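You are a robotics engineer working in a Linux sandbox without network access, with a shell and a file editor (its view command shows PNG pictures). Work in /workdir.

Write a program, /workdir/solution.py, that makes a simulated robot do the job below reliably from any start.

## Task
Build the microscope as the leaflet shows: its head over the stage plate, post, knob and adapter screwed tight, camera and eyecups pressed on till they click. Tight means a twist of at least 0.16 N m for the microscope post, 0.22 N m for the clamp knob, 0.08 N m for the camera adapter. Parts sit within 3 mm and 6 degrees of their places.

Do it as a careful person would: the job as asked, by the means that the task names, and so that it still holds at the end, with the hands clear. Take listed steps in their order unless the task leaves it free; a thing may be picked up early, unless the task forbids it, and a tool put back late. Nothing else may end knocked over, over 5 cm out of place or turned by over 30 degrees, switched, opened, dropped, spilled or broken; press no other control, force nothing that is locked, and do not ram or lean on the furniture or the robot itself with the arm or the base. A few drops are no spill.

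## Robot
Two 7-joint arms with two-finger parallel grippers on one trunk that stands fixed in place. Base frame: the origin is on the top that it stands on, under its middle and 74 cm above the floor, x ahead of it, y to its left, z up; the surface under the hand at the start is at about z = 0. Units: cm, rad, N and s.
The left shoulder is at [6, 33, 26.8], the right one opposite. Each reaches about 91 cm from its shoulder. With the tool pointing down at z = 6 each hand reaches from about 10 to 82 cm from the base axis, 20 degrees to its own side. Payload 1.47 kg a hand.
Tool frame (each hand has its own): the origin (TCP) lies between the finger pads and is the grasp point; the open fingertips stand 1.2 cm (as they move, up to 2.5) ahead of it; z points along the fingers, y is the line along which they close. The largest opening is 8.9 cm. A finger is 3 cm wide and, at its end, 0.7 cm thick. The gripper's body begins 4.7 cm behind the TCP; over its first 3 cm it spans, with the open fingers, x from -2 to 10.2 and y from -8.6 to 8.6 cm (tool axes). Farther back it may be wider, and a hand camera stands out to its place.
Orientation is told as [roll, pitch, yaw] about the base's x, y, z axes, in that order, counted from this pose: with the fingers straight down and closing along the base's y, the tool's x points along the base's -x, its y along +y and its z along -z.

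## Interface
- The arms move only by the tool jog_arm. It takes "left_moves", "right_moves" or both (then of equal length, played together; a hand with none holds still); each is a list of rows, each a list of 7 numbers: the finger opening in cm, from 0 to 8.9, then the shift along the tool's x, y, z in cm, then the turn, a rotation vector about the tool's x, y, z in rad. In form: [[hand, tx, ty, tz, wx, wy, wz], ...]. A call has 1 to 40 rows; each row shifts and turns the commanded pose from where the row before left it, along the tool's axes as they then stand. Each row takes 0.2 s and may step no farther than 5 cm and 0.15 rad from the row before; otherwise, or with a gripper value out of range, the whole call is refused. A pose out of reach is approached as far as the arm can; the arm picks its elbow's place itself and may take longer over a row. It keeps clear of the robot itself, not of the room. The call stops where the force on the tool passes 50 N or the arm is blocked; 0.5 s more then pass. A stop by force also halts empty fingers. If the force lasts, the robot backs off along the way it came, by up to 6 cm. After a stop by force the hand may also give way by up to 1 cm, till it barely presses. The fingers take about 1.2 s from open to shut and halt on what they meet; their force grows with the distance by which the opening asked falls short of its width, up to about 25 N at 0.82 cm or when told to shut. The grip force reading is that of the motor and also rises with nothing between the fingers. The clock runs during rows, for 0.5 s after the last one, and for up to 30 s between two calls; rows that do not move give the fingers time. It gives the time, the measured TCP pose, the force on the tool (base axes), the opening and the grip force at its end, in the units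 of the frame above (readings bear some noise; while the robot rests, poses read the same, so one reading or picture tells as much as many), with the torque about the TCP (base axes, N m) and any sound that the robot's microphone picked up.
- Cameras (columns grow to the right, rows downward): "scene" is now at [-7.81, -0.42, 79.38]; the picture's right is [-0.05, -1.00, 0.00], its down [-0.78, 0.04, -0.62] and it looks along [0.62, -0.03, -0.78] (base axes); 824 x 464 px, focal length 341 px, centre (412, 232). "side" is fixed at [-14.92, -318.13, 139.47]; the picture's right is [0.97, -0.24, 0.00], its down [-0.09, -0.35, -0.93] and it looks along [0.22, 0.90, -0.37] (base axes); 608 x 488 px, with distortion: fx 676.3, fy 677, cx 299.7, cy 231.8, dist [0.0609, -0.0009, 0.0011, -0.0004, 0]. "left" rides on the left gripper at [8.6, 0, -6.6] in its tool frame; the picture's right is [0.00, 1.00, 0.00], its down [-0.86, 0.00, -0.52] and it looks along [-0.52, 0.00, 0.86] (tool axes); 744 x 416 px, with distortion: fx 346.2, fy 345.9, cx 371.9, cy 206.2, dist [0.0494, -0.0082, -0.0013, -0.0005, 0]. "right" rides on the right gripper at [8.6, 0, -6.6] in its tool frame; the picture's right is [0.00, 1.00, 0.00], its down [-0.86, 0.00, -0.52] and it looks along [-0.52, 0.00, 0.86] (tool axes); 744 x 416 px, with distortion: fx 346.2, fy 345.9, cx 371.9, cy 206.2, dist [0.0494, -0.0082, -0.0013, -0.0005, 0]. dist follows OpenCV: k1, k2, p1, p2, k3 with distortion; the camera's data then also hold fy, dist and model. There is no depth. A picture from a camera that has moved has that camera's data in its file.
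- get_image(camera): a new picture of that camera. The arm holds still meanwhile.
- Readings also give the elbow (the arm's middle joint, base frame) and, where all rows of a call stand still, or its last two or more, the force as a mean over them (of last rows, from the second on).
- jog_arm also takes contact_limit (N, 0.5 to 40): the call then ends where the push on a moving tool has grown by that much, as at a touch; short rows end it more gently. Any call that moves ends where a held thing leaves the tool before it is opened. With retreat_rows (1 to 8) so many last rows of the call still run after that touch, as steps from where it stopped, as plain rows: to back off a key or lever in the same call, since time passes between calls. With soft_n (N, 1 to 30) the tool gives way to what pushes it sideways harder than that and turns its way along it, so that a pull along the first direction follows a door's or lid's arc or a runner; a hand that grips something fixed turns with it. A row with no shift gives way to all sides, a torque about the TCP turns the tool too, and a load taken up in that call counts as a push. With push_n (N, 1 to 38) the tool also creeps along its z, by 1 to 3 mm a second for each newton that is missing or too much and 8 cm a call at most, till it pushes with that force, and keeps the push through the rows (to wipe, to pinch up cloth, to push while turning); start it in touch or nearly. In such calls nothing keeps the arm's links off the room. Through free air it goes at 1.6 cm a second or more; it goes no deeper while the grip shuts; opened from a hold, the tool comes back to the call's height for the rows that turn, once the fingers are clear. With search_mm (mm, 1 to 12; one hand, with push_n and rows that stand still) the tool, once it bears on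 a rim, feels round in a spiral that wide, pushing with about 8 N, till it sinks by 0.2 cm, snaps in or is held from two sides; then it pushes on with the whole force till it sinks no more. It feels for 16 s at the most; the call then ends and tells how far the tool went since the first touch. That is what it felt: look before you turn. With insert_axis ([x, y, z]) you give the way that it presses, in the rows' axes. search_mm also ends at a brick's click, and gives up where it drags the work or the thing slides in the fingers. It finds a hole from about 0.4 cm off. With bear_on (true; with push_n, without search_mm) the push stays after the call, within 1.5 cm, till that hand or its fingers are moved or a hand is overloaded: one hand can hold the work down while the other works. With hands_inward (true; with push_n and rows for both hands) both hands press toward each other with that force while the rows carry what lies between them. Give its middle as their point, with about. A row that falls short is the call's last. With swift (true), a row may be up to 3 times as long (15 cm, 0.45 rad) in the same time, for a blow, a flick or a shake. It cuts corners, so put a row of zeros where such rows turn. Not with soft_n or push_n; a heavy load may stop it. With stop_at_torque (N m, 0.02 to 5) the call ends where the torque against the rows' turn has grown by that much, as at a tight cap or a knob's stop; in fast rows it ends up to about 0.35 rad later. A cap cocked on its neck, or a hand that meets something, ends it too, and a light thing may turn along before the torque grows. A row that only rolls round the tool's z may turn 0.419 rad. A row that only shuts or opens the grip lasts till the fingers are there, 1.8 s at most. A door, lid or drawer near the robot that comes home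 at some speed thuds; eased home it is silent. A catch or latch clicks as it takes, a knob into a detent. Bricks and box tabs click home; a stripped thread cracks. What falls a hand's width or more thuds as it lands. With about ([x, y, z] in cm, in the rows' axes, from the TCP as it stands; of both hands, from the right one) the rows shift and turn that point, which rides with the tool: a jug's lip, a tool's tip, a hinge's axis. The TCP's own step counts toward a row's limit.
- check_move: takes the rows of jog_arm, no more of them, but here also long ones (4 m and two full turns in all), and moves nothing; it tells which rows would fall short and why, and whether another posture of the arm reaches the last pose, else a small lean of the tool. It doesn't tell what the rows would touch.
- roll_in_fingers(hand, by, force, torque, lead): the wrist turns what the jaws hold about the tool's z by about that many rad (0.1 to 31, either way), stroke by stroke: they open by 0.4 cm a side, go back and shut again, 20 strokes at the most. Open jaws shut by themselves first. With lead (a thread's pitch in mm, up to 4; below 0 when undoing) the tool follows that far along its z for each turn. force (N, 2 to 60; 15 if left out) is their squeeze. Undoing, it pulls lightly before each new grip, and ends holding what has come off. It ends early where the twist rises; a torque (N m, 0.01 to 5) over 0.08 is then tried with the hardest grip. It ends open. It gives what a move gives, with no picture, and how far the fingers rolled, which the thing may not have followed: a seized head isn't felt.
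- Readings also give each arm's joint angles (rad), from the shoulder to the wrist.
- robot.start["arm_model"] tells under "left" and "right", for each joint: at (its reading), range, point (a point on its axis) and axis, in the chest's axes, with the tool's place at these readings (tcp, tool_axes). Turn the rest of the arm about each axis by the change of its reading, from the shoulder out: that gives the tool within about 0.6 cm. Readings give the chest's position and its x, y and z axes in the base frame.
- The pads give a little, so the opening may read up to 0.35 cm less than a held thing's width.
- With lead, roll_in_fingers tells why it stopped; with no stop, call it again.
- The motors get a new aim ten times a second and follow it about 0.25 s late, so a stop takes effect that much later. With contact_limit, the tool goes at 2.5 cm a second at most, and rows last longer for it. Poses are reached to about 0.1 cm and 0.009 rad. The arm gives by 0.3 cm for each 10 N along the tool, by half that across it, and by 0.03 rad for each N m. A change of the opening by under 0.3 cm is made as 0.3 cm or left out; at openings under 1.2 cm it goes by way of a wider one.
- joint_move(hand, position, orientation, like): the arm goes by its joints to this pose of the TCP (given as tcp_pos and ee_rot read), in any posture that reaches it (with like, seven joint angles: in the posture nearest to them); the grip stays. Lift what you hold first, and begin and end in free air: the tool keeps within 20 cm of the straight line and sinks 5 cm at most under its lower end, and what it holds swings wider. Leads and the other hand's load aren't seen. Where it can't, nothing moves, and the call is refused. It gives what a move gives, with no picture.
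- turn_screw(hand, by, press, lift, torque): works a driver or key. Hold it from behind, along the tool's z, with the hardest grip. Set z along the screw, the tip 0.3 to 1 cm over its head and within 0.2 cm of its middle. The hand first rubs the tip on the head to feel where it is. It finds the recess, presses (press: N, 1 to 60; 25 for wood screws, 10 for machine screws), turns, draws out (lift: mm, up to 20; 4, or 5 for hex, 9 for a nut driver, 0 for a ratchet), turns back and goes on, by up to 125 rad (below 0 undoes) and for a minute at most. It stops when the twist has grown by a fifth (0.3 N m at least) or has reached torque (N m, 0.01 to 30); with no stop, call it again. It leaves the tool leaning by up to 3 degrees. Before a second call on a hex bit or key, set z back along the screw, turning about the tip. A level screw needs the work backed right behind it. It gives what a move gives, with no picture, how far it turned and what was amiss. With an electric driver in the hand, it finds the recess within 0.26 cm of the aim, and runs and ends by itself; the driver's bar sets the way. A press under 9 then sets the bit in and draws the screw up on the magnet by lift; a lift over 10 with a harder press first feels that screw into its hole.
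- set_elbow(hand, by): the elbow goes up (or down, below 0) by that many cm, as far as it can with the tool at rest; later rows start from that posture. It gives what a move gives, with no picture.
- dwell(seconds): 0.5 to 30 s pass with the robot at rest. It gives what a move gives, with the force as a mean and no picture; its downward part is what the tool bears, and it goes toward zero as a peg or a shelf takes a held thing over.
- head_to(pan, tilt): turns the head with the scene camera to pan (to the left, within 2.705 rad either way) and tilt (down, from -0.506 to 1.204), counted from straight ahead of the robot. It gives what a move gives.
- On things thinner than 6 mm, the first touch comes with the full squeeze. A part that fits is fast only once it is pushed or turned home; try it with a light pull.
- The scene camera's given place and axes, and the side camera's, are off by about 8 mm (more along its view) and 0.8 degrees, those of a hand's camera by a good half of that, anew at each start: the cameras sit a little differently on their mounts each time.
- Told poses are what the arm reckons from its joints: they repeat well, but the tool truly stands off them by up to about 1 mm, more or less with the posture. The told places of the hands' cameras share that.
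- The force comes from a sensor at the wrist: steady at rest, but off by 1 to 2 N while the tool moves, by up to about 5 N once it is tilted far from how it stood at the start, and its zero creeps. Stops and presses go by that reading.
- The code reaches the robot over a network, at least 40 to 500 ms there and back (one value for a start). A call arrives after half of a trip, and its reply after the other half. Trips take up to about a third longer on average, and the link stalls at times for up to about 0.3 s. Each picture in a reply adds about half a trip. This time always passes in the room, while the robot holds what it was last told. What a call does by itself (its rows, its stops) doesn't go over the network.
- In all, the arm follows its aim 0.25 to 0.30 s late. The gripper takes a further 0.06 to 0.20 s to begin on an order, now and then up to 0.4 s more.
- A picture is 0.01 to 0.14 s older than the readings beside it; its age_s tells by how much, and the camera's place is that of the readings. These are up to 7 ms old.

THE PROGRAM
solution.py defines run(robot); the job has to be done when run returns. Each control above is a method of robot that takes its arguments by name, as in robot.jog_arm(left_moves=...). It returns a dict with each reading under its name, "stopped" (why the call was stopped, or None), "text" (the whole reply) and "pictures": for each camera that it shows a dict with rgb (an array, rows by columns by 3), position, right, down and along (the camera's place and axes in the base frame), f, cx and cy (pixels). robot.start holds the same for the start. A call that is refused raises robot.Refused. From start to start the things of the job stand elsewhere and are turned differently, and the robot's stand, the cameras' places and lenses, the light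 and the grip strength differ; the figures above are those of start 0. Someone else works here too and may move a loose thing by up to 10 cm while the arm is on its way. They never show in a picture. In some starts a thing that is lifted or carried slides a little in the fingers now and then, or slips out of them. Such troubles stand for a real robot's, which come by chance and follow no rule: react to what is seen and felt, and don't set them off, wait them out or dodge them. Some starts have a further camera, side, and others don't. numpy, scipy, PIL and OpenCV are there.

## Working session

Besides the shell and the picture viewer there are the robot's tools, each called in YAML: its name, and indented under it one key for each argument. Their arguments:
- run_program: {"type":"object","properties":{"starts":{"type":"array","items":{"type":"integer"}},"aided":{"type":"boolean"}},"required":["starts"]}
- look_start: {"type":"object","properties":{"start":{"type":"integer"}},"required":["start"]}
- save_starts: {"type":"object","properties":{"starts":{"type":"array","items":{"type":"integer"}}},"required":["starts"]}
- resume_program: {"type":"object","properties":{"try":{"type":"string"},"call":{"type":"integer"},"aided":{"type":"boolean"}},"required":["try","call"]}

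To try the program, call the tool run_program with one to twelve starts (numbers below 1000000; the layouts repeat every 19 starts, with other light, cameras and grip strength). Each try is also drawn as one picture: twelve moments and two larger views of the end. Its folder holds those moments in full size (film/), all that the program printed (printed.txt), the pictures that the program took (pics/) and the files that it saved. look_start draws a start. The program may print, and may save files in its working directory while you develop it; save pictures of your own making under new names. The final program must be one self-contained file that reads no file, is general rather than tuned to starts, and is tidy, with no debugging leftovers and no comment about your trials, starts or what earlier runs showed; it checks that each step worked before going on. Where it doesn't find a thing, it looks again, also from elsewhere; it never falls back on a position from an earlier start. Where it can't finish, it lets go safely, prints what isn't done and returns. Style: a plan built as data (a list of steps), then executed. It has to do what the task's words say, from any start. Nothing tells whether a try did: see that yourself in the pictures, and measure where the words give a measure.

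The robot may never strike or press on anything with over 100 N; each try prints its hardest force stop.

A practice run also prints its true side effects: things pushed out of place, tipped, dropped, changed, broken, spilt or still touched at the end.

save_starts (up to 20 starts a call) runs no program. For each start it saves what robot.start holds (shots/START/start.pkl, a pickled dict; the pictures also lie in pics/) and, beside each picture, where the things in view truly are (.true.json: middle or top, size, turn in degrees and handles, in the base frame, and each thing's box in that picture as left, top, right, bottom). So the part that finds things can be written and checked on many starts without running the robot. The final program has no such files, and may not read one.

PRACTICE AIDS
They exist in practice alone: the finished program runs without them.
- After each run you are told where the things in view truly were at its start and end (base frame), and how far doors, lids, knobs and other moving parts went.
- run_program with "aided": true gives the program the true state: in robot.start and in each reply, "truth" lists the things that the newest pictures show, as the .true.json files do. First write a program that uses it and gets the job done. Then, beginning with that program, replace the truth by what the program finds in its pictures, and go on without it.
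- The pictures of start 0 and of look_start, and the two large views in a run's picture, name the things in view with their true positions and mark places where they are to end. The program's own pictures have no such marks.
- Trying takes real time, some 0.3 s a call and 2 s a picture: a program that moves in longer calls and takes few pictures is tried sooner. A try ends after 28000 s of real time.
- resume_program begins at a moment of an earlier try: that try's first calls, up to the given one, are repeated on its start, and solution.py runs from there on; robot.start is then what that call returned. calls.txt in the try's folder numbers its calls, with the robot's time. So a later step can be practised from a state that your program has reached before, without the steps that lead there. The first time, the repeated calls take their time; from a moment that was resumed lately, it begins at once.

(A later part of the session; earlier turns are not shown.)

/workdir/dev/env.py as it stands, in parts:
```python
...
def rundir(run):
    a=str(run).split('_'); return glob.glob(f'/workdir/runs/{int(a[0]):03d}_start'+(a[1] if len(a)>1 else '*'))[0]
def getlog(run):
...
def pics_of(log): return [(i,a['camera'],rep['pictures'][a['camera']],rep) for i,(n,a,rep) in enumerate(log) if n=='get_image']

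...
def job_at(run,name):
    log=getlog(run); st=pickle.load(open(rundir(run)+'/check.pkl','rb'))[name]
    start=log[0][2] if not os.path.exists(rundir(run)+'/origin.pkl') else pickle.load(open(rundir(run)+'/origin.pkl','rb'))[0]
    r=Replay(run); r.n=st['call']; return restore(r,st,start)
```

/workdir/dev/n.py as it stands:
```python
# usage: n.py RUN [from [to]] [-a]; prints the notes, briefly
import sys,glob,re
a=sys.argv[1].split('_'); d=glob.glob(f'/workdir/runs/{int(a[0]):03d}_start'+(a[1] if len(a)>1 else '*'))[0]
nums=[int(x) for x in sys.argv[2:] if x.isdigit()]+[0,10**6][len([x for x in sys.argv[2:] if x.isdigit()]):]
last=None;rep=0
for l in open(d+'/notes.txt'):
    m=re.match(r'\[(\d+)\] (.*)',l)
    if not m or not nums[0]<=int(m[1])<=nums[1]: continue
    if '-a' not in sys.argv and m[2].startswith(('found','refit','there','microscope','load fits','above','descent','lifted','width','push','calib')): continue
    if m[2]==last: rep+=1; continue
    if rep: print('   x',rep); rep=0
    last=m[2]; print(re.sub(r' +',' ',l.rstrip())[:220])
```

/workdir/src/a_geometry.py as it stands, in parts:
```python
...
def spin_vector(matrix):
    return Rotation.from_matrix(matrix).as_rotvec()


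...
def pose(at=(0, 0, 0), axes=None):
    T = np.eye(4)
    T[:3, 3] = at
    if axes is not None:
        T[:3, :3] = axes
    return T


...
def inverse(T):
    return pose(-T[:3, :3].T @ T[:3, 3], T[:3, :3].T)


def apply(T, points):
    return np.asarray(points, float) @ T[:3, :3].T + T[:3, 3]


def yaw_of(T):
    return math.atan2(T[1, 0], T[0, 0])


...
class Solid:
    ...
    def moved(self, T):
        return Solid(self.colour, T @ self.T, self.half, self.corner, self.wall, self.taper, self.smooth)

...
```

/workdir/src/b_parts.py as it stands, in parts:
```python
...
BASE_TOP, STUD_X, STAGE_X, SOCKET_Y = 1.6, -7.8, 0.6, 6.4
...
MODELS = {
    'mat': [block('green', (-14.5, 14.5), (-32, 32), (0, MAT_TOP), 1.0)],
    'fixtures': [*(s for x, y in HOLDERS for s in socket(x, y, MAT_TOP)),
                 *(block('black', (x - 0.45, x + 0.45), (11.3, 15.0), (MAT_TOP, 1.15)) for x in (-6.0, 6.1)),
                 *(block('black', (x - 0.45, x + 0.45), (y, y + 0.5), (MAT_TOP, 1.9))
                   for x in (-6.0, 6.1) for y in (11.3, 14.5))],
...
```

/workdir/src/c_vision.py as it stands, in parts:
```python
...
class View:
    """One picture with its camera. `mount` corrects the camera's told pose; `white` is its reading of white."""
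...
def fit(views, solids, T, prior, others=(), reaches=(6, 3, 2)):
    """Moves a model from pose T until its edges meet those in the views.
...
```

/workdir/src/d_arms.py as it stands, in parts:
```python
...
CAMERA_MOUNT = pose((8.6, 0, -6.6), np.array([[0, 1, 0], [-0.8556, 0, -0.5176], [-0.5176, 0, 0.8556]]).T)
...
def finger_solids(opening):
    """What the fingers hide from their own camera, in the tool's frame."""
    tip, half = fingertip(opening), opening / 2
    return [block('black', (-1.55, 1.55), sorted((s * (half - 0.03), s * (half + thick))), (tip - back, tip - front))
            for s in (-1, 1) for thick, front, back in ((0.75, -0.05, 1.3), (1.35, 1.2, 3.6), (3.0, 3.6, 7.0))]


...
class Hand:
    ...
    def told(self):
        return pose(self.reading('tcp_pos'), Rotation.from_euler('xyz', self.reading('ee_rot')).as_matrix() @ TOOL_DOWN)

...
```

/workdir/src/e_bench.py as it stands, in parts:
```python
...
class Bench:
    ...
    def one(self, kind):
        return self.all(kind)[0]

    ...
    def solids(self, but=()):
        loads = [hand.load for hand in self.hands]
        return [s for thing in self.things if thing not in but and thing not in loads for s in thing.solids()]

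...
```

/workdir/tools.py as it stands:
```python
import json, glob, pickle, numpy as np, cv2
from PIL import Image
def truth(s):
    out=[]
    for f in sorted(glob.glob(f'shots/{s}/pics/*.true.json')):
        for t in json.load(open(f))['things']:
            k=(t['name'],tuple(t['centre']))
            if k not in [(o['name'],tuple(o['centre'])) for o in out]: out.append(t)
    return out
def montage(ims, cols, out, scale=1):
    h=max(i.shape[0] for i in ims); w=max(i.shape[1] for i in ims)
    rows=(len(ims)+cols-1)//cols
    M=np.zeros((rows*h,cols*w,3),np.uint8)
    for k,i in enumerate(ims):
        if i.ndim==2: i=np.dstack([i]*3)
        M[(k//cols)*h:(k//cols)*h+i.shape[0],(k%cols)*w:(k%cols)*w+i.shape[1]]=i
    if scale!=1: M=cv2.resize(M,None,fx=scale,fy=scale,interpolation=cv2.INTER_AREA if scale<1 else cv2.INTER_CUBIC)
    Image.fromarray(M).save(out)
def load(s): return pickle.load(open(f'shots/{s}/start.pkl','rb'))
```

run_program:
  starts: [38,39,40,41]

```text
start 38: the program ran to its end; ended at 243 s after 113 calls; force stops 0; side effects: none; picture: runs/021_start38/film.png
truly, at the start (base frame, cm): stage plate middle [67.4, 12.9, 0.9], turned -157.0 degrees; spot lamp middle [68.2, -27.0, 0.9], turned -13.0 degrees; spot lamp middle [60.7, -39.5, 1.2], turned 28.0 degrees; spacer sleeve middle [59.1, -22.6, 6.2], turned -30.0 degrees; focus arm middle [45.9, -23.5, 3.7], turned 90.0 degrees; microscope head middle [44.5, -36.9, 6.6], turned -65.0 degrees; eyepiece middle [40.3, 10.8, 3.2], turned -22.0 degrees; eyepiece middle [46.2, 10.5, 3.2], turned 128.0 degrees; microscope post middle [51.3, 5.1, 2.4], turned 90.0 degrees; clamp knob middle [68.4, 24.2, 1.0], turned 25.0 degrees; eyecup middle [54.7, 11.5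, 1.5], turned 90.0 degrees; eyecup middle [60.2, 12.1, 1.5], turned 13.0 degrees; camera adapter middle [48.1, 18.5, 2.6], turned -3.0 degrees; microscope camera middle [52.1, 30.3, 1.9], turned 86.0 degrees; microscope leaflet middle [25.8, -18.7, 13.3], turned 90.0 degrees; microscope base middle [51.5, -8.0, 2.2], turned 90.0 degrees
truly, at the end (base frame, cm): stage plate middle [52.1, -8.0, 2.7], turned 172.0 degrees; spot lamp middle [68.2, -27.0, 0.9], turned -13.0 degrees; spot lamp middle [52.1, -3.1, 6.1], turned -90.0 degrees; spacer sleeve middle [59.1, -22.6, 6.2], turned -30.0 degrees; focus arm middle [45.9, -23.5, 3.7], turned 90.0 degrees; microscope head middle [44.5, -36.9, 6.6], turned -65.0 degrees; eyepiece middle [40.3, 10.8, 3.2], turned -22.0 degrees; eyepiece middle [46.2, 10.5, 3.2], turned 128.0 degrees; microscope post middle [51.3, 5.2, 2.4], turned 90.0 degrees; clamp knob middle [68.4, 24.2, 1.0], turned 25.0 degrees; eyecup middle [54.7, 11.5, 1.5], turned 90.0 degrees; eyecup middle [60.2, 12.1, 1.5], turned 13.0 degrees; camera adapter middle [48.1, 18.5, 2.6], turned -3.0 degrees; microscope camera middle [52.1, 30.3, 1.9], turned 86.0 degrees
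Stopped: the fingers find no way to it.
Not done: right lamp, post, sleeve, focus arm, clamp knob, head, camera adapter, camera, left eyepiece, right eyepiece, left eyecup, right eyecup.
cpu 37

start 39: the program ran to its end; ended at 1362 s after 573 calls; force stops 0; side effects: none; picture: runs/021_start39/film.png
truly, at the start (base frame, cm): stage plate middle [42.6, 41.4, 1.1], turned -178.0 degrees; spot lamp middle [70.0, -15.4, 0.8], turned -66.0 degrees; spot lamp middle [56.5, -11.7, 1.5], turned -142.0 degrees; spacer sleeve middle [60.3, -2.1, 6.2], turned -84.0 degrees; focus arm middle [45.9, -3.5, 3.7], turned 90.0 degrees; microscope head middle [43.9, -17.4, 6.6], turned 76.0 degrees; eyepiece middle [41.5, 31.5, 3.2], turned 90.0 degrees; eyepiece middle [48.0, 31.5, 3.2], turned 90.0 degrees; microscope post middle [51.3, 25.1, 2.4], turned 90.0 degrees; clamp knob middle [50.2, 52.4, 1.0], turned -83.0 degrees; eyecup middle [54.7, 31.5, 1.5], turned 90.0 degrees; eyecup middle [62.2, 32.2, 1.5], turned -11.0 degrees; camera adapter middle [60.7, 45.4, 2.3], turned -131.0 degrees; microscope camera middle [69.7, 23.0, 1.9], turned -49.0 degrees; microscope base middle [51.5, 12.0, 2.2], turned 90.0 degrees; work tray middle [51.5, 12.0, 1.1], turned 90.0 degrees
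truly, at the end (base frame, cm): stage plate middle [51.9, 12.0, 2.7], turned 138.0 degrees; spot lamp middle [52.0, 16.9, 6.1], turned -90.0 degrees; spot lamp middle [51.9, 7.0, 6.1], turned 90.0 degrees; spacer sleeve middle [43.5, 12.0, 7.8], turned 20.0 degrees; focus arm middle [48.4, 12.0, 16.3], turned 90.0 degrees; microscope head middle [54.1, 11.8, 17.0], turned 86.0 degrees; eyepiece middle [59.5, 14.6, 22.3], turned 15.0 degrees; eyepiece middle [59.0, 8.4, 22.3], turned 151.0 degrees; microscope post middle [43.5, 12.0, 11.4], turned 152.0 degrees; clamp knob middle [43.5, 12.0, 20.2], turned -137.0 degrees; eyecup middle [61.3, 14.4, 24.2], turned 87.0 degrees; eyecup middle [61.9, 40.5, 1.5], turned 14.0 degrees; camera adapter middle [51.9, 12.0, 22.0], turned 121.0 degrees; microscope camera middle [51.9, 12.0, 25.0], turned -83.0 degrees
Stopped: the fingers find no way to it.
Not done: right eyecup.
cpu 145

start 40: the program ran to its end; ended at 1134 s after 497 calls; force stops 0; side effects: none; picture: runs/021_start40/film.png
truly, at the start (base frame, cm): stage plate middle [63.6, 40.8, 0.4], turned -37.0 degrees; spot lamp middle [68.2, -22.1, 0.8], turned 145.0 degrees; spot lamp middle [66.4, -12.6, 1.4], turned 153.0 degrees; spacer sleeve middle [61.5, -13.5, 6.2], turned 90.0 degrees; focus arm middle [45.9, -13.5, 3.7], turned 90.0 degrees; microscope head middle [44.0, -25.3, 6.6], turned -17.0 degrees; eyepiece middle [41.5, 21.5, 3.2], turned 90.0 degrees; eyepiece middle [48.0, 21.5, 3.2], turned 90.0 degrees; microscope post middle [51.3, 15.1, 2.4], turned 90.0 degrees; clamp knob middle [42.2, 37.4, 1.0], turned -158.0 degrees; eyecup middle [54.7, 21.5, 1.5], turned 90.0 degrees; eyecup middle [62.5, 21.0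, 1.5], turned 121.0 degrees; camera adapter middle [59.6, 28.2, 2.6], turned 66.0 degrees; microscope camera middle [43.3, 27.9, 2.6], turned -70.0 degrees; microscope base middle [51.5, 2.0, 2.2], turned 90.0 degrees; work tray middle [51.5, 2.0, 1.1], turned 90.0 degrees
truly, at the end (base frame, cm): stage plate middle [52.1, 2.0, 2.7], turned -81.0 degrees; spot lamp middle [52.0, 7.0, 6.1], turned -90.0 degrees; spot lamp middle [52.0, -2.9, 6.1], turned 90.0 degrees; spacer sleeve middle [43.6, 2.1, 7.8], turned 105.0 degrees; focus arm middle [48.5, 2.1, 16.3], turned 91.0 degrees; microscope head middle [54.1, 2.3, 17.0], turned 92.0 degrees; eyepiece middle [59.1, 5.6, 22.3], turned -177.0 degrees; eyepiece middle [59.3, -0.6, 22.3], turned -178.0 degrees; microscope post middle [43.6, 2.0, 11.4], turned 153.0 degrees; clamp knob middle [43.6, 2.0, 20.2], turned -171.0 degrees; eyecup middle [61.2, -0.5, 24.2], turned 129.0 degrees; eyecup middle [61.0, 5.7, 24.2], turned -170.0 degrees; camera adapter middle [51.9, 2.2, 21.8], turned 24.0 degrees; microscope camera middle [51.9, 2.2, 24.8], turned -79.0 degrees
The microscope is built.
cpu 110

start 41: the program ran to its end; ended at 1297 s after 509 calls; force stops 0; side effects: none; picture: runs/021_start41/film.png
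truly, at the start (base frame, cm): stage plate middle [29.9, 30.9, 0.4], turned 142.0 degrees; spot lamp middle [54.2, -29.8, 1.6], turned 82.0 degrees; spot lamp middle [70.1, -20.8, 0.8], turned 1.0 degrees; spacer sleeve middle [61.2, -14.5, 6.2], turned 48.0 degrees; focus arm middle [45.9, -13.5, 3.7], turned 90.0 degrees; microscope head middle [41.7, -26.6, 6.6], turned 4.0 degrees; eyepiece middle [41.5, 21.5, 3.2], turned 90.0 degrees; eyepiece middle [48.0, 21.5, 3.2], turned 90.0 degrees; microscope post middle [51.3, 15.1, 2.4], turned 90.0 degrees; clamp knob middle [70.4, 19.9, 1.0], turned 26.0 degrees; eyecup middle [53.3, 21.5, 1.5], turned 86.0 degrees; eyecup middle [61.5, 21.5, 1.5], turned 90.0 degrees; camera adapter middle [47.0, 38.3, 1.9], turned -86.0 degrees; microscope camera middle [70.3, -2.3, 1.9], turned -92.0 degrees; microscope leaflet middle [21.1, -6.8, 13.3], turned 88.0 degrees; microscope base middle [51.5, 2.0, 2.2], turned 90.0 degrees
truly, at the end (base frame, cm): stage plate middle [52.0, 2.1, 2.7], turned -138.0 degrees; spot lamp middle [52.0, -2.9, 6.1], turned 90.0 degrees; spot lamp middle [52.0, 7.0, 6.1], turned -90.0 degrees; spacer sleeve middle [43.7, 2.1, 7.8], turned 78.0 degrees; focus arm middle [48.5, 1.9, 16.3], turned 89.0 degrees; microscope head middle [54.2, 2.0, 17.0], turned 93.0 degrees; eyepiece middle [59.3, 5.3, 22.4], turned -114.0 degrees; eyepiece middle [59.5, -0.9, 22.4], turned -174.0 degrees; microscope post middle [43.6, 2.0, 11.4], turned -101.0 degrees; clamp knob middle [43.6, 2.0, 20.2], turned -30.0 degrees; eyecup middle [61.5, -0.8, 24.2], turned 134.0 degrees; eyecup middle [61.2, 5.4, 24.2], turned 100.0 degrees; camera adapter middle [52.0, 1.9, 21.8], turned -66.0 degrees; microscope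 camera middle [52.0, 1.9, 24.8], turned -102.0 degrees
The microscope is built.
cpu 112
```

```bash
cd /workdir; cp -r src /tmp/src_v3; python3 dev/n.py 21_38 100 | cut -c1-180; python3 dev/n.py 21_39 | grep -v "leg \|hover" | cut -c1-180;  python3 dev/n.py 21_39 | tail -8
```

```text
[101] press [0.01 0.02 0.06] [-0.9 -1. 3.4] 1.79
[107] seated left lamp [-0.04 0.03 0.07] [ 0.02 3.34 -0.64] 0.64
[107] == right lamp t 228.80
[107] leg lamp 15.07 right 67 [ 63.29 -49.23 0.65] False
[111] leg lamp inf left 0 [ 52.02 -14.39 2.27] True
[33] == stage plate t 52.50
[49] load stage plate [ 0.01 -0.01 0.02] [ 0.01 -0.02 0. ] sight 0.04 0.51
[52] press [-0.02 -0.03 0.16] [-1.1 0.2 3.4] 5.74
[58] seated stage plate [-0.01 -0.01 0.01] [ 1.02 -1.26 -0. ] 0.63
[58] == left lamp t 100.50
[71] TROUBLE the fingers missed the lamp None ['', '']
[84] load lamp [ 0.04 -0.02 0.05] [ 0. -0.01 0. ] sight 0.05 0.53
[87] put down [ 0.06 -0.06 0.05] [-0.1 -0.1 2. ]
[111] load lamp [ 0.01 -0.01 0.02] [ 0. -0.01 -0. ] sight 0.13 0.59
[114] press [-0.06 0.21 1.07] [ 2.1 -1.2 -0.6] 1.18
[115] search [-0.06 0.25 -0.06] [-0.4 -0.7 6.6] 1.18
[121] seated left lamp [0. 0.02 0.09] [-0.81 1.48 -0.33] 0.68
[121] == right lamp t 243.10
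[127] seek lamp [[ -0.84 0.54 0.05] / [ 51.42 -14.51 1.21]] 0.47
[131] seek head [[ 0. -0. 1. ] / [ 41.56 -16.94 0.65]] 0.44
[141] load head [-0. 0.02 -0.01] [-0.01 0. -0. ] sight 0.01 0.40
[144] put down [-0.03 0.08 0.04] [ 0. 0.3 -3.7]
[163] load lamp [ 0.02 -0.01 0.02] [-0. -0.03 0. ] sight -0.03 0.63
[166] put down [ 0.06 -0.01 -0.1 ] [1. 1. 1.9]
[183] load lamp [-0.02 0.02 -0.02] [ 0. 0.02 -0. ] sight -0.03 0.33
[186] press [-0.04 -0.21 0.98] [ 2.8 0.7 -0.4] 1.18
[187] search [ 0.03 -0.18 -0.13] [ 0.8 -1.2 7.3] 1.18
[195] seated right lamp [-0.04 -0.02 -0.01] [-0.88 2.24 -1.22] 0.60
[195] == post t 384.10
[200] seek post [[-1. 0.01 0. ] / [60.35 24.92 2.28]] 0.45
[213] load post [ 0.16 -0. -0.49] [-0. 0.02 0. ] sight -0.43 0.55
[216] put down [0.02 0.03 0.07] [ 1. 0. -1.]
[222] seek post [[ 0. 0.01 1. ] / [ 38.16 -25.39 -0.1 ]] 0.36
[232] load post [-0.02 -0.01 -0.03] [0. 0. 0.] sight -0.12 0.42
[235] press [ 0.19 -0.06 0.28] [-0.8 -1.4 3.2] 2.44
[236] roll 18.50 None
[237] roll 0.19 the twist at the wrist rose to the torque asked for
[243] seated post [-0.03 -0.04 -0.08] [-0.23 0.02 0. ] 0.47
[243] == sleeve t 555.60
   x 1
[260] load sleeve [-0.05 -0.02 -0.06] [-0.01 0. 0. ] sight 0.02 0.82
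[263] press [ 0.07 -0.03 17.1 ] [-0.1 -0.2 2.3] 3.40
[264] search [-0.03 0.36 8.93] [ 0.8 -0.3 0.4] 3.40
[266] press [0.05 0.39 1.31] [ 0.1 -0.6 -0.1] 3.40
[267] search [0.02 0.42 0.36] [2.5 0.6 9.9] 3.40
[273] seated sleeve [ 0.03 -0.03 0.11] [ 0.16 -0.05 -0. ] 0.75
[273] == focus arm t 631.90
   x 1
[288] load focus arm [ 0.01 -0.01 0.01] [ 0. 0.01 -0. ] sight 0.05 0.37
[291] press [0.08 0.06 0.08] [-0.4 -0.5 -0.7] 7.40
[297] seated focus arm [0.04 0.14 0.18] [-0.36 0.56 -0.13] 0.46
[297] == clamp knob t 668.40
[313] load knob [0.03 0.01 0.03] [-0. -0.03 0. ] sight 0.21 0.48
[316] put down [-0.02 0.01 -0.03] [-0.1 -0.1 2.5]
[332] load knob [ 0.02 -0.01 0.03] [ 0. -0.03 0. ] sight 0.19 0.53
[335] press [-0.09 -0.09 0.77] [-0.7 2.4 5.2] 3.55
[336] roll 19.02 None
[337] roll 15.53 None
[338] roll 3.61 the twist at the wrist rose to the torque asked for
[344] seated clamp knob [0.14 0.15 0.07] [ 0.81 -0.33 -0. ] 0.68
[344] == head t 914.40
[360] load head [0.01 0.02 0.01] [-0. 0.01 -0. ] sight 0.00 0.37
[363] press [-0. -0.08 3.13] [ 0.1 0.1 -6.3] 5.81
[364] search [-0.05 -0.09 -0.09] [ 5.2 -0.3 -0.3] 5.81
[370] seated head [-0.05 -0.01 -0.05] [0.13 0.25 0.19] 0.54
[370] == camera adapter t 971.50
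[377] seek adapter [[ 0.1 -0.03 -1. ] / [60.49 45.28 3.87]] 0.21
[388] load adapter [-0.23 0.01 -0.14] [ 0.01 -0.21 0. ] sight 0.23 0.58
[391] press [-0.09 -0.01 0.53] [0. 0.1 0.1] 3.40
[392] search it sank and bears again, or is held from two sides; the commanded pose is now the measured one [-0.09 0.01 0.32] [ 0.7 -0.4 0.8] 3.40
[393] roll 0.19 the twist at the wrist rose to the torque asked for
[399] seated camera adapter [ 0.04 -0.07 0.24] [-0.39 0.15 0. ] 0.69
[399] == camera t 1035.40
[415] load camera [-0.05 -0.02 -0.06] [-0. 0.01 -0. ] sight -0.08 0.42
[418] press [-0.03 -0.04 0.32] [-0.1 -0.3 0. ] 3.96
[422] HEARD snap
[428] seated camera [ 0.01 -0.03 -0.03] [-0.42 0.1 -0. ] 0.56
[428] == left eyepiece t 1079.40
[445] load eyepiece [-0. -0. -0.] [ 0. -0.02 0. ] sight -0.03 0.39
[448] press [ 0.09 0.04 -0.07] [ 2.3 -0.1 2.4] 3.07
[454] seated left eyepiece [-0.04 -0.03 -0.01] [-0.84 0.96 -0. ] 0.62
[454] == right eyepiece t 1125.50
[485] load eyepiece [-0.01 -0.01 -0.01] [-0. 0.01 -0. ] sight 0.15 0.36
[488] press [ 0.04 -0.02 -0.08] [ 3. -0.2 2. ] 3.03
[494] seated right eyepiece [-0.06 -0.03 -0.02] [-0.41 1.47 0. ] 0.47
[494] == left eyecup t 1199.90
[514] load eyecup [ 0.05 -0.01 0.06] [ 0. -0. 0.] sight -0.22 0.10
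[517] press [0.05 0.01 0.07] [0.3 0. 1.9] 3.33
[520] HEARD snap
[526] seated left eyecup [-0.1 0.01 0.02] [-1.42 0.58 -0. ] 0.52
[526] == right eyecup t 1256.00
[531] seek eyecup [[ 0. -0.01 1. ] / [62.24 32.39 0.81]] 0.42
[544] load eyecup [0.07 0. 0.09] [-0. -0.03 -0. ] sight -0.04 0.12
[547] press [0.05 0.01 1.03] [ 2.5 -0.3 2.7] 3.33
[548] search [ 0.06 -0.38 0.78] [ 3.9 -2.5 5.3] 3.33
[550] load eyecup [ 0.12 -0. 0.08] [ 0. -0.05 -0. ] sight -0.26 0.20
[553] press [ 0. -0. 0.69] [ 2.8 -0.3 2.6] 3.33
[554] search [-0.34 -0.12 0.64] [ 3.2 -0.8 7.5] 3.33
[555] TROUBLE the right eyecup does not go in None ['', '']
[564] put down [ 0.03 -0.01 0.03] [-0.6 -0.2 1.5]
[572] seek eyecup [[-0. 0.01 -1. ] / [61.94 40.76 2.3 ]] 0.46
[550] load eyecup [ 0.12 -0. 0.08] [ 0. -0.05 -0. ] sight -0.26 0.20
[553] press [ 0. -0. 0.69] [ 2.8 -0.3 2.6] 3.33
[554] search [-0.34 -0.12 0.64] [ 3.2 -0.8 7.5] 3.33
[555] TROUBLE the right eyecup does not go in None ['', '']
[564] put down [ 0.03 -0.01 0.03] [-0.6 -0.2 1.5]
[566] leg eyecup 2.81 left 5 [60.28 9.11 23.86] True
[572] seek eyecup [[-0. 0.01 -1. ] / [61.94 40.76 2.3 ]] 0.46
[572] leg eyecup inf left 0 [60.28 9.11 23.86] True
```

View /workdir/runs/021_start40/film.png

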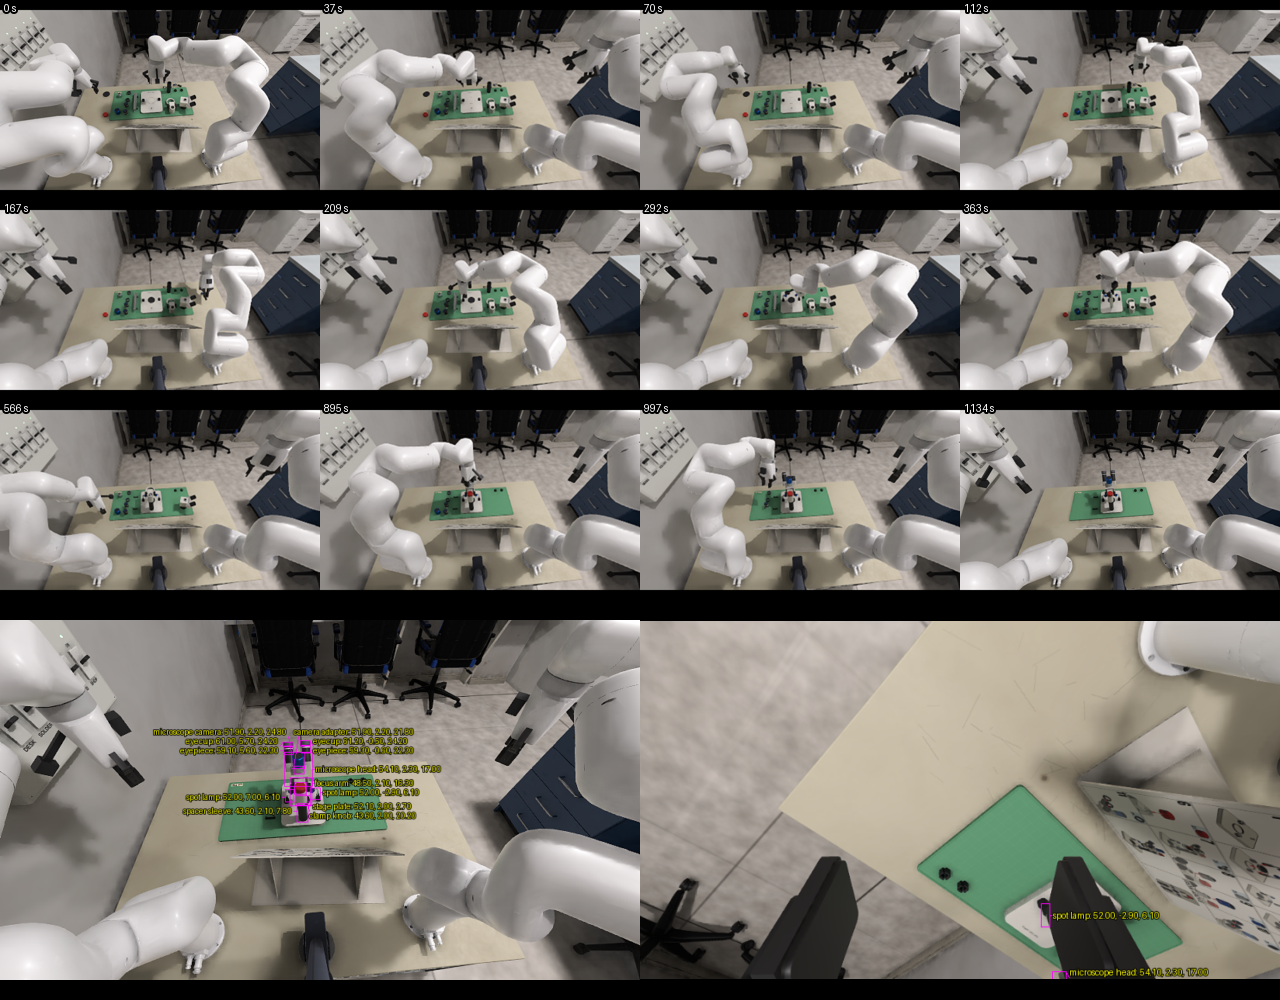

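```bash
cd /workdir; cat > dev/t13.py <<'E'
# head / arm yaw over time, from all views after the head is in
from env import *
for run in sys.argv[1:]:
    ck=pickle.load(open(rundir(run)+'/check.pkl','rb')); log=getlog(run)
    names=[n for n in ck if 'hover' not in n]; names=names[names.index('head')+1:]
    print(run)
    for n in names:
        job=job_at(run,n); b=job.bench; c=ck[n]['call']
        vs=[]
        for i,cam,p,rep in pics_of(log):
            if i<=c:
                vs.append((i,cam,p,rep))
        views=[]
        for i,cam,p,rep in vs[-2:]:
            h=b.hands[cam=='right']; v=View(p,h.mount,h.white); v.tool=v.told@inverse(CAMERA_MOUNT); v.screens=[s.moved(v.tool) for s in finger_solids(4.5)]; views.append(v)
        head=b.built['head']
        T,s=fit(views,MODELS['head'],head.T,np.array([.2,.2,.1,.01,.01,.08]),b.solids([head]),(10,6,3,2))
        arm=b.built['focus arm']
        Ta,sa=fit(views,MODELS['focus arm'],arm.T,np.array([.2,.2,.1,.01,.01,.08]),b.solids([arm]),(10,6,3,2))
        print(' before %-15s model head %.1f arm %.1f base %.1f| seen head %.1f (%.2f) arm %.1f (%.2f)'%(n,yaw_of(head.T)*57.3,yaw_of(arm.T)*57.3,yaw_of(b.built['base'].T)*57.3,yaw_of(T)*57.3,s,yaw_of(Ta)*57.3,sa),(T-head.T)[:3,3],spin_vector(T[:3,:3])[:2]*57.3)
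E
python3 dev/t13.py 21_39 21_40 21_41; python3 dev/pics.py 2>&1 | head -5; cat dev/pics.py dev/crops.py | head -40
```

```text
21_39
 before camera adapter  model head -0.4 arm -0.6 base -0.5| seen head -0.4 (0.53) arm -0.7 (0.48) [ 0.01 -0.01 -0.  ] [0.11 0.21]
 before camera          model head 0.7 arm 0.6 base 0.7| seen head 1.5 (0.62) arm -0.2 (0.56) [ 0.04 -0.04  0.  ] [ 0.08 -0.07]
 before left eyepiece   model head 0.6 arm 0.4 base 0.6| seen head 1.6 (0.59) arm 0.4 (0.43) [ 0.04 -0.08 -0.03] [ 0.05 -0.11]
 before right eyepiece  model head 0.4 arm 0.2 base 0.3| seen head 1.0 (0.59) arm -0.0 (0.47) [ 0.   -0.05  0.  ] [-0.   -0.01]
 before left eyecup     model head -0.3 arm -0.4 base -0.3| seen head -0.0 (0.45) arm -0.7 (0.47) [-0.11 -0.02 -0.  ] [0.16 0.29]
 before right eyecup    model head 0.6 arm 0.4 base 0.5| seen head 2.0 (0.60) arm -1.2 (0.59) [-0.07 -0.19  0.  ] [-0.03 -0.1 ]
21_40
 before camera adapter  model head 2.8 arm 0.3 base -0.1| seen head 2.8 (0.53) arm 0.7 (0.45) [-0.   -0.01  0.  ] [ 0.14 -0.05]
 before camera          model head 2.6 arm 0.0 base -0.3| seen head -1.7 (0.58) arm 1.0 (0.51) [-0.07  0.11 -0.04] [-0.19 -0.11]
 before left eyepiece   model head 2.9 arm 0.4 base 0.0| seen head -1.6 (0.58) arm 1.0 (0.51) [ 0.   -0.   -0.02] [ 0.  -0.1]
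 before right eyepiece  model head 3.0 arm 0.5 base 0.1| seen head 3.0 (0.58) arm 1.2 (0.43) [ 0.01 -0.01 -0.02] [-0.08 -0.1 ]
 before left eyecup     model head 2.9 arm 0.4 base -0.0| seen head 2.9 (0.59) arm 1.0 (0.37) [-0.04 -0.01  0.01] [-0.01  0.11]
 before right eyecup    model head 3.4 arm 0.9 base 0.5| seen head 4.3 (0.59) arm 0.3 (0.60) [-0.02 -0.1  -0.  ] [-0.04 -0.06]
21_41
 before camera adapter  model head 0.3 arm 0.2 base 0.2| seen head 0.3 (0.58) arm -1.9 (0.45) [ 0. -0. -0.] [-0.05  0.11]
 before camera          model head 0.3 arm 0.2 base 0.2| seen head -5.7 (0.61) arm -2.2 (0.55) [-0.   -0.03 -0.02] [-0.16  0.05]
 before left eyepiece   model head 0.3 arm 0.1 base 0.1| seen head 0.1 (0.61) arm -2.0 (0.54) [ 0.02  0.04 -0.01] [ 0.08 -0.08]
 before right eyepiece  model head 0.4 arm 0.3 base 0.3| seen head 0.4 (0.61) arm -1.5 (0.43) [-0.   -0.01 -0.01] [-0.07 -0.07]
 before left eyecup     model head 0.2 arm 0.0 base 0.0| seen head -0.0 (0.63) arm -1.7 (0.40) [-0.03  0.02  0.02] [0.07 0.06]
 before right eyecup    model head 0.6 arm 0.5 base 0.5| seen head 1.3 (0.64) arm -1.6 (0.64) [-0.06 -0.07 -0.  ] [ 0.01 -0.04]
Traceback (most recent call last):
  File "/workdir/dev/pics.py", line 2, in <module>
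    P=pics_of(getlog(sys.argv[1])); want=list(map(int,sys.argv[2:])); ims=[]
                     ~~~~~~~~^^^
IndexError: list index out of range
from env import *
P=pics_of(getlog(sys.argv[1])); want=list(map(int,sys.argv[2:])); ims=[]
for i,c,p,r in P:
    if i in want:
        im=(255*(p['rgb']/255.)**0.75).astype(np.uint8); cv2.putText(im,str(i),(4,20),0,0.7,(255,0,0),2); ims.append(im)
montage(ims,2,'pics/m1.png')
# usage: crops.py RUN from to [x0 x1 y0 y1 scale cols]
from env import *
L=getlog(sys.argv[1]);P=pics_of(L); ims=[]; a,b=map(int,sys.argv[2:4]); x0,x1,y0,y1,k,cols=(list(map(float,sys.argv[4:10])) or [220,520,156,416,1,5])
for i,c,p,r in P:
  if a<=i<=b:
    im=(255*(p['rgb']/255.)**0.6).astype(np.uint8)[int(y0):int(y1),int(x0):int(x1)].copy(); im=cv2.resize(im,None,fx=k,fy=k,interpolation=cv2.INTER_CUBIC); cv2.putText(im,str(i),(4,20),0,0.6,(255,0,0),2); ims.append(im)
montage(ims,int(cols),'pics/m1.png')
```

```bash
cd /workdir; cat > dev/t14.py <<'E'
# arm yaw about the post in the confirm views of arm / knob / head / adapter
from env import *
def views_before(job,log,c,n=2):
    out=[]
    for i,cam,p,rep in [x for x in pics_of(log) if x[0]<=c][-n:]:
        h=job.bench.hands[cam=='right']; v=View(p,h.mount,h.white); v.tool=v.told@inverse(CAMERA_MOUNT); v.screens=[s.moved(v.tool) for s in finger_solids(4.5)]; out.append(v)
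    return out
if __name__=='__main__':
  for run in sys.argv[1:]:
    ck=pickle.load(open(rundir(run)+'/check.pkl','rb')); log=getlog(run); print(run)
    for n in ['clamp knob','head','camera adapter','camera']:
        if n not in ck: continue
        job=job_at(run,n); b=job.bench; views=views_before(job,log,ck[n]['call'])
        base=b.built['base']; arm=b.built['focus arm']
        Tb,sb=fit(views,MODELS['base'],base.T,np.array([.3,.3,.08,.002,.002,.03]),b.solids([base,b.one('mat')]),(8,4,2))
        A=Tb@pose((STUD_X,0,BASE_TOP+11))
        Ta,sa=fit(views,MODELS['focus arm'],A,np.array([.1,.1,.1,.01,.01,.05]),b.solids([arm]),(8,4,2))
        e=inverse(A)@Ta
        print(' before %-15s base %.2f (%.2f) arm rel %.2f (%.2f)'%(n,yaw_of(Tb)*57.3,sb,yaw_of(e)*57.3,sa),e[:3,3],'ring',apply(e,(8.42,0,0))-(8.42,0,0),'model rel %.2f'%(yaw_of(inverse(base.T)@arm.T)*57.3))
E
python3 dev/t14.py 21_39 21_40 21_41; python3 dev/n.py 21_40 | grep -v "leg \|hover" | cut -c1-150; python3 dev/n.py 21_41 | grep -v "leg \|hover" | cut -c1-150
```

```text
21_39
 before clamp knob      base 0.13 (0.67) arm rel -0.16 (0.46) [-0.01 -0.01  0.09] ring [-0.01 -0.03  0.03] model rel -0.13
 before head            base 0.18 (0.74) arm rel -0.40 (0.49) [-0.12  0.04  0.05] ring [-0.12 -0.02  0.11] model rel -0.13
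 before camera adapter  base -0.50 (0.62) arm rel -0.22 (0.49) [-0.15  0.02  0.02] ring [-0.15 -0.01  0.04] model rel -0.13
 before camera          base 0.16 (0.72) arm rel -0.32 (0.56) [-0.09  0.01  0.05] ring [-0.09 -0.04  0.1 ] model rel -0.13
21_40
 before clamp knob      base 0.12 (0.63) arm rel 0.35 (0.43) [-0.09  0.01  0.  ] ring [-0.09  0.06 -0.12] model rel 0.36
 before head            base -0.06 (0.66) arm rel 0.87 (0.46) [-0.17  0.01  0.02] ring [-0.17  0.14  0.06] model rel 0.36
 before camera adapter  base -0.20 (0.69) arm rel 0.77 (0.45) [-0.09  0.01 -0.01] ring [-0.09  0.13  0.02] model rel 0.36
 before camera          base -0.14 (0.73) arm rel 1.15 (0.51) [-0.12 -0.01 -0.01] ring [-0.13  0.16  0.04] model rel 0.36
21_41
 before clamp knob      base 0.25 (0.68) arm rel -0.12 (0.43) [-0.02 -0.01  0.09] ring [-0.02 -0.03 -0.02] model rel -0.01
 before head            base 0.20 (0.73) arm rel -2.70 (0.49) [-0.14  0.03  0.05] ring [-0.15 -0.36  0.11] model rel -0.01
 before camera adapter  base 0.28 (0.63) arm rel -2.14 (0.45) [-0.08  0.01  0.06] ring [-0.09 -0.31  0.1 ] model rel -0.01
 before camera          base 0.19 (0.75) arm rel -2.40 (0.55) [-0.1   0.02  0.06] ring [-0.11 -0.33  0.1 ] model rel -0.01
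[33] == stage plate t 49.80
[48] load stage plate [-0.01 -0. -0.01] [-0. -0.01 -0. ] sight 0.02 0.51
[51] press [-0.05 -0.03 0.02] [-0.8 1.8 4.5] 5.72
[57] seated stage plate [ 0.09 -0.05 -0.05] [-0.48 -0.55 0. ] 0.63
[57] == left lamp t 94.20
[75] load lamp [-0.01 -0. -0.02] [ 0. 0.01 -0. ] sight -0.09 0.52
[78] put down [ 0.11 -0.01 0.08] [-0.3 0.3 1.3]
[95] load lamp [-0. -0.01 -0. ] [-0. 0.02 0.01] sight -0.18 0.41
[98] press [ 0.01 -0.02 0.03] [0. 1.5 2.3] 1.20
[116] load lamp [0.03 0.01 0.04] [-0. -0.01 0. ] sight -0.12 0.46
[119] press [0.03 0. 0.03] [-0.5 -1.1 3.1] 1.79
[125] seated left lamp [-0.05 -0.03 0.03] [-0.23 2.68 -1.46] 0.55
[125] == right lamp t 216.50
[142] load lamp [0.05 0. 0.07] [ 0. -0.02 0. ] sight -0.14 0.46
[145] put down [0.04 0. 0.07] [-0.5 0.4 0.6]
[162] load lamp [ 0.02 -0.01 0.03] [-0. -0. 0.] sight -0.13 0.32
[165] press [-0.02 -0.15 0.06] [2.2 0.8 3.3] 1.20
[172] seated right lamp [-0.07 0.03 -0.02] [-0.04 2.52 0.15] 0.56
[172] == post t 297.20
[189] load post [-0.09 -0. -0.12] [-0. 0.02 -0. ] sight -0.17 0.68
[192] put down [0.02 0.07 0.28] [-1.7 1.6 -0.8]
[198] seek post [[ 0.03 -0.02 1. ] / [ 30.5 -26.25 0.05]] 0.19
[209] load post [-0.04 0.01 -0.05] [-0.01 -0.01 -0. ] sight -0.05 0.36
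[212] press [ 0.12 -0.04 0.33] [-0.3 0.4 2.1] 2.44
[213] roll 18.50 None
[214] roll 0.04 the twist at the wrist rose to the torque asked for
[220] seated post [ 0. -0.05 -0.14] [-0.12 -0.08 -0. ] 0.46
[220] == sleeve t 461.70
   x 1
[235] load sleeve [-0.07 0.01 -0.1 ] [ 0. 0. -0.] sight -0.09 0.63
[238] press [-0.06 -0.03 0.21] [0.1 1.5 6.4] 3.41
[245] seated sleeve [0.03 0.05 0.11] [ 0.06 -0.07 -0. ] 0.71
[245] == focus arm t 502.80
   x 1
[264] load focus arm [0.07 0.05 0.08] [-0. -0.01 -0. ] sight 0.04 0.36
[267] press [ 0.04 -0.06 0.21] [0.3 0.6 0.1] 6.80
[273] seated focus arm [-0.12 -0.04 0.16] [-0.25 1.26 0.36] 0.43
[273] == clamp knob t 548.50
[288] load knob [-0.09 0. 0.09] [-0. -0.01 0. ] sight 0.33 0.55
[291] press [0.02 0.04 0.81] [0. 0.8 0.8] 3.52
[292] roll 19.02 None
[293] roll 15.71 None
[294] roll 3.65 the twist at the wrist rose to the torque asked for
[300] seated clamp knob [-0.03 -0.09 0.02] [ 0.85 -0.41 -0. ] 0.71
[300] == head t 749.10
   x 1
[318] load head [0.03 0.02 0.05] [ 0. -0. -0.] sight 0.02 0.39
[321] press [-0.04 0.13 3.23] [ 1. 1.2 -5.9] 5.80
[322] search [-0.03 0.16 -0.02] [3.6 3.3 1.3] 5.80
[328] seated head [0.03 0.06 0. ] [ 0.17 -0.06 2.55] 0.53
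[328] == camera adapter t 811.20
[346] load adapter [0.01 0. 0.01] [-0. -0.02 0. ] sight 0.07 0.60
[349] press [-0.06 -0.04 0.27] [-0.9 1.7 2.8] 3.41
[350] roll 12.08 the twist at the wrist rose to the torque asked for
[356] seated camera adapter [-0.03 0.13 -0.01] [-0.08 -0.29 0. ] 0.69
[356] == camera t 903.20
[372] load camera [0.01 0.01 0.02] [-0. -0.02 0. ] sight -0.12 0.48
[375] press [ 0.04 -0.01 0.05] [-0.1 1.6 -1.2] 3.96
[379] HEARD snap
[385] seated camera [ 0.07 -0.14 -0. ] [-0.34 -0.01 0. ] 0.58
[385] == left eyepiece t 946.30
[390] seek eyepiece [[-0.07 0.12 -0.99] / [35.44 16.37 4.79]] 0.06
[401] load eyepiece [0.04 0.03 0.05] [-0. -0. 0.] sight 0.18 0.52
[404] press [ 0.13 -0.03 1.89] [2.5 0.9 2.6] 3.08
[405] search it sank and bears again, or is held from two sides; the commanded pose is now the measured one [ 0.23 -0.09 -0.11] [0.9 1.4 0.1] 3.08
[412] seated left eyepiece [-0.05 0.03 -0.01] [-0.1 1.35 -0. ] 0.65
[412] == right eyepiece t 993.00
   x 1
[427] load eyepiece [0.05 0.02 0.06] [-0. 0.01 0. ] sight 0.16 0.44
[430] press [ 0.08 -0.02 0.01] [2. 1.9 2.5] 3.08
[436] seated right eyepiece [-0.03 0.03 -0.02] [-0.05 0.9 -0. ] 0.58
[436] == left eyecup t 1033.50
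[452] load eyecup [ 0.04 -0.01 0.05] [ 0. -0. 0.] sight -0.21 0.09
[455] press [ 0.01 -0.05 0.43] [2.9 0.7 1.5] 3.31
[458] HEARD snap
[464] seated left eyecup [-0.11 -0.04 0.06] [-1.57 1.21 0. ] 0.47
[464] == right eyecup t 1077.60
[482] load eyecup [ 0.02 -0. 0.02] [0. 0.03 0. ] sight -0.17 0.11
[485] press [ 0.01 -0.04 0.84] [2.5 1.6 1.2] 3.31
[486] search it sank and bears again, or is held from two sides; the commanded pose is now the measured one [-0.11 0.02 0.29] [2.1 1. 1.4] 3.31
[489] HEARD snap
[495] seated right eyecup [ 0.05 -0.06 -0.05] [ 0.73 -0.85 -0. ] 0.47
[34] == stage plate t 63.30
[60] load stage plate [-0.03 0.01 -0.04] [ 0. -0.02 -0. ] sight 0.14 0.75
[63] put down [ 0.04 -0.03 0.06] [-0.5 -0.1 0.4]
[80] load stage plate [ 0.01 -0. 0.02] [-0. -0.01 -0. ] sight -0.01 0.40
[83] press [0.03 0.05 0.03] [-0.5 -0.9 3.3] 5.68
[89] seated stage plate [ 0.02 0.04 -0.05] [ 0.87 -0.49 0. ] 0.66
[89] == left lamp t 179.40
[104] load lamp [ 0.07 -0.01 0.1 ] [-0. -0.01 -0. ] sight 0.08 0.56
[107] put down [ 0.07 -0.05 0.27] [ 0. -0.4 2.1]
[125] load lamp [ 0.1 -0.04 0.11] [-0.01 -0.01 0.01] sight -0.21 0.48
[128] press [-0.05 0.17 0.1 ] [-0.6 -0.7 2.9] 1.19
[136] seated left lamp [-0.02 -0.03 0.05] [-0.11 1.68 0.19] 0.65
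[136] == right lamp t 272.50
[152] load lamp [0. 0.01 0. ] [-0. 0.02 -0. ] sight -0.03 0.68
[155] put down [ 0.04 -0.01 0.14] [ 0.6 -0.6 1.1]
[172] load lamp [-0.02 -0.01 -0.03] [-0. 0. 0.] sight -0.21 0.44
[175] press [ 0.02 -0.04 1.37] [-1.1 -0.4 3.1] 1.19
[176] search it sank and bears again, or is held from two sides; the commanded pose is now the measured one [-0.02 0.03 0.15] [-0.8 -0.5 0.9] 1.19
[183] seated right lamp [-0.04 -0.07 0.06] [-1.29 1.95 -2.33] 0.59
[183] == post t 363.20
[199] load post [-0.09 -0. -0.13] [ 0. 0.03 -0. ] sight -0.06 0.62
[202] put down [0.02 0.09 0.1 ] [-1.2 1.3 0.8]
   x 1
[218] load post [0.02 0. 0.03] [ 0. -0.01 0. ] sight -0.06 0.44
[221] press [0.04 0.14 0.44] [-0.7 -0.9 3.1] 2.49
[222] roll 18.50 None
[223] roll 0.02 the twist at the wrist rose to the torque asked for
[229] seated post [-0.04 -0.01 -0.07] [-0.08 -0. -0. ] 0.50
[229] == sleeve t 534.30
   x 1
[244] load sleeve [-0.07 0. -0.09] [ 0. 0.01 -0. ] sight -0.11 0.76
[247] press [-0. -0.08 0.24] [-0.6 -1.1 3.2] 3.39
[254] seated sleeve [0.05 0.01 0.07] [ 0.01 0.13 -0. ] 0.76
[254] == focus arm t 582.30
   x 1
[273] load focus arm [0.03 0.03 0.05] [-0. -0. -0.] sight -0.01 0.33
[276] press [-0.07 -0.02 0.06] [-3. 0.2 2.1] 6.79
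[282] seated focus arm [-0.01 -0.04 0.17] [-0.26 1.06 -0.01] 0.44
[282] == clamp knob t 635.30
[297] load knob [0.01 0. 0.01] [-0. -0.02 -0. ] sight 0.07 0.55
[300] press [-0.01 0.05 0.99] [-3. 1.1 3.7] 3.57
[301] roll 19.02 None
[302] roll 15.71 None
[303] roll 3.61 the twist at the wrist rose to the torque asked for
[309] seated clamp knob [0.04 0.12 0.14] [ 0.58 0.03 -0. ] 0.73
[309] == head t 847.60
   x 1
[324] load head [-0.01 -0.01 -0.01] [ 0. -0.01 0. ] sight 0.05 0.39
[327] press [-0.04 0.05 4.14] [-1.1 0.8 -1.2] 5.80
[328] search it sank and bears again, or is held from two sides; the commanded pose is now the measured one [ 0.03 -0.01 3.59] [-1.8 0.7 -6.6] 5.80
[330] press [ 0.08 -0.15 -0.01] [-2.5 0.3 -1.7] 5.80
[336] seated head [-0.03 -0.17 0.03] [-0.04 0.14 0.13] 0.58
[336] == camera adapter t 901.50
[351] load adapter [0.01 0. 0.01] [ 0. -0.01 -0. ] sight -0.04 0.54
[354] press [ 0. -0.01 0.23] [-2.9 1.4 3.5] 3.36
[355] roll 12.06 the twist at the wrist rose to the torque asked for
[361] seated camera adapter [ 0.03 -0.01 0.02] [-0.17 0.07 -0. ] 0.73
[361] == camera t 995.80
[380] load camera [-0.01 0.03 -0.01] [0.01 0.05 0. ] sight -0.07 0.41
[383] press [-0.12 0.07 0.52] [-0.4 -1.4 2.7] 3.97
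[384] search [-0.12 -0.12 0.05] [ 3.5 -6.6 8.6] 3.97
[389] HEARD snap
[395] seated camera [-0.01 0.02 0.03] [-0.36 -0.13 -0. ] 0.65
[395] == left eyepiece t 1072.80
   x 1
[412] load eyepiece [0.03 0.01 0.04] [-0. -0. 0.] sight 0.06 0.48
[415] press [ 0.02 -0.01 0.02] [2.3 0. 2. ] 3.07
[422] seated left eyepiece [-0.03 -0. 0.02] [-0.02 1.06 0. ] 0.67
[422] == right eyepiece t 1127.30
[437] load eyepiece [0.07 0.01 0.1 ] [0. 0. 0.] sight 0.09 0.42
[440] press [ 0.04 0.1 -0.01] [ 3.3 -0.8 2.7] 3.07
[446] seated right eyepiece [-0.01 -0.04 0.02] [-0.01 0.34 0. ] 0.71
[446] == left eyecup t 1175.80
[451] seek eyecup [[-0.01 -0.01 1. ] / [61.5 21.42 0.78]] 0.43
[465] load eyecup [0. 0.01 0.01] [-0. 0.01 0. ] sight -0.05 0.13
[468] press [-0.01 -0.01 0.31] [3.2 0.8 1.6] 3.31
[471] HEARD snap
[477] seated left eyecup [0.06 0.01 0.02] [-0.6 1.2 0. ] 0.44
[477] == right eyecup t 1232.60
[493] load eyecup [0.02 0.03 0.03] [-0. 0.01 -0. ] sight -0.07 0.24
[496] press [-0.01 0.03 0.1 ] [ 1.8 -0.6 3.2] 3.36
[499] HEARD snap
[507] seated right eyecup [0.18 0.07 0.11] [-1.06 1.51 0. ] 0.44
```

```bash
cd /workdir; python3 dev/n.py 21_39 370 400 -a | cut -c1-170; python3 dev/crops.py 21_39 371 399 200 540 120 416 1.1 4
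```

```text
[370] microscope [ 0.04 0.1 -0.05] 0.02 0.61
[370] microscope [-0.13 -0.04 -0.06] -0.01 0.44
[370] seated head [-0.05 -0.01 -0.05] [0.13 0.25 0.19] 0.54
[370] == camera adapter t 971.50
[370] leg adapter 1.37 left 0 [51.89 11.83 19.86] True
[377] refit adapter [ 0.17 0.01 -0.02] up [ 0.13 -0.26 0.96] 0.23
[377] seek adapter [[ 0.1 -0.03 -1. ] / [60.49 45.28 3.87]] 0.21
[377] leg adapter 2.10 left 0 [51.89 11.83 19.86] True
[380] there adapter [ 0.02 0.06 -0.06] 0.25
[380] refit adapter [-0.11 -0.26 0.04] up [0.34 0.1 0.93] 0.32
[382] descent [-0.06 0.04 0.02] [-0.1 -0.4 0.6]
[383] there adapter [-0.04 -0.01 0.02] 0.17
[384] width 3.40 3.40 [-0.8 0. 0.9] 28.4
[385] lifted None 3.40 [-0.2 -0.4 0. ]
[387] == camera adapter hover t 1000.90
[388] load fits 0.21 [0.25 0.58 0.21 0.55 0.1 0.11 0.18]
[388] load adapter [-0.23 0.01 -0.14] [ 0.01 -0.21 0. ] sight 0.23 0.58
[388] microscope [0.11 0.39 0.02] 0.34 0.55
[388] microscope [-0.01 -0.08 0.12] 0.07 0.53
[389] above [-0.02 0.07 1.09] [-0.1 -0.2 -0.1] 3.40
[391] press [-0.09 -0.01 0.53] [0. 0.1 0.1] 3.40
[392] search it sank and bears again, or is held from two sides; the commanded pose is now the measured one [-0.09 0.01 0.32] [ 0.7 -0.4 0.8] 3.40
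[393] roll 0.19 the twist at the wrist rose to the torque asked for
[399] microscope [ 0.08 0.1 -0.02] 0.22 0.73
[399] microscope [-0.1 -0.01 -0.02] 0.55 0.55
[399] seated camera adapter [ 0.04 -0.07 0.24] [-0.39 0.15 0. ] 0.69
[399] == camera t 1035.40
[399] leg camera 0.67 left 0 [52.02 12.16 23.2 ] True
```

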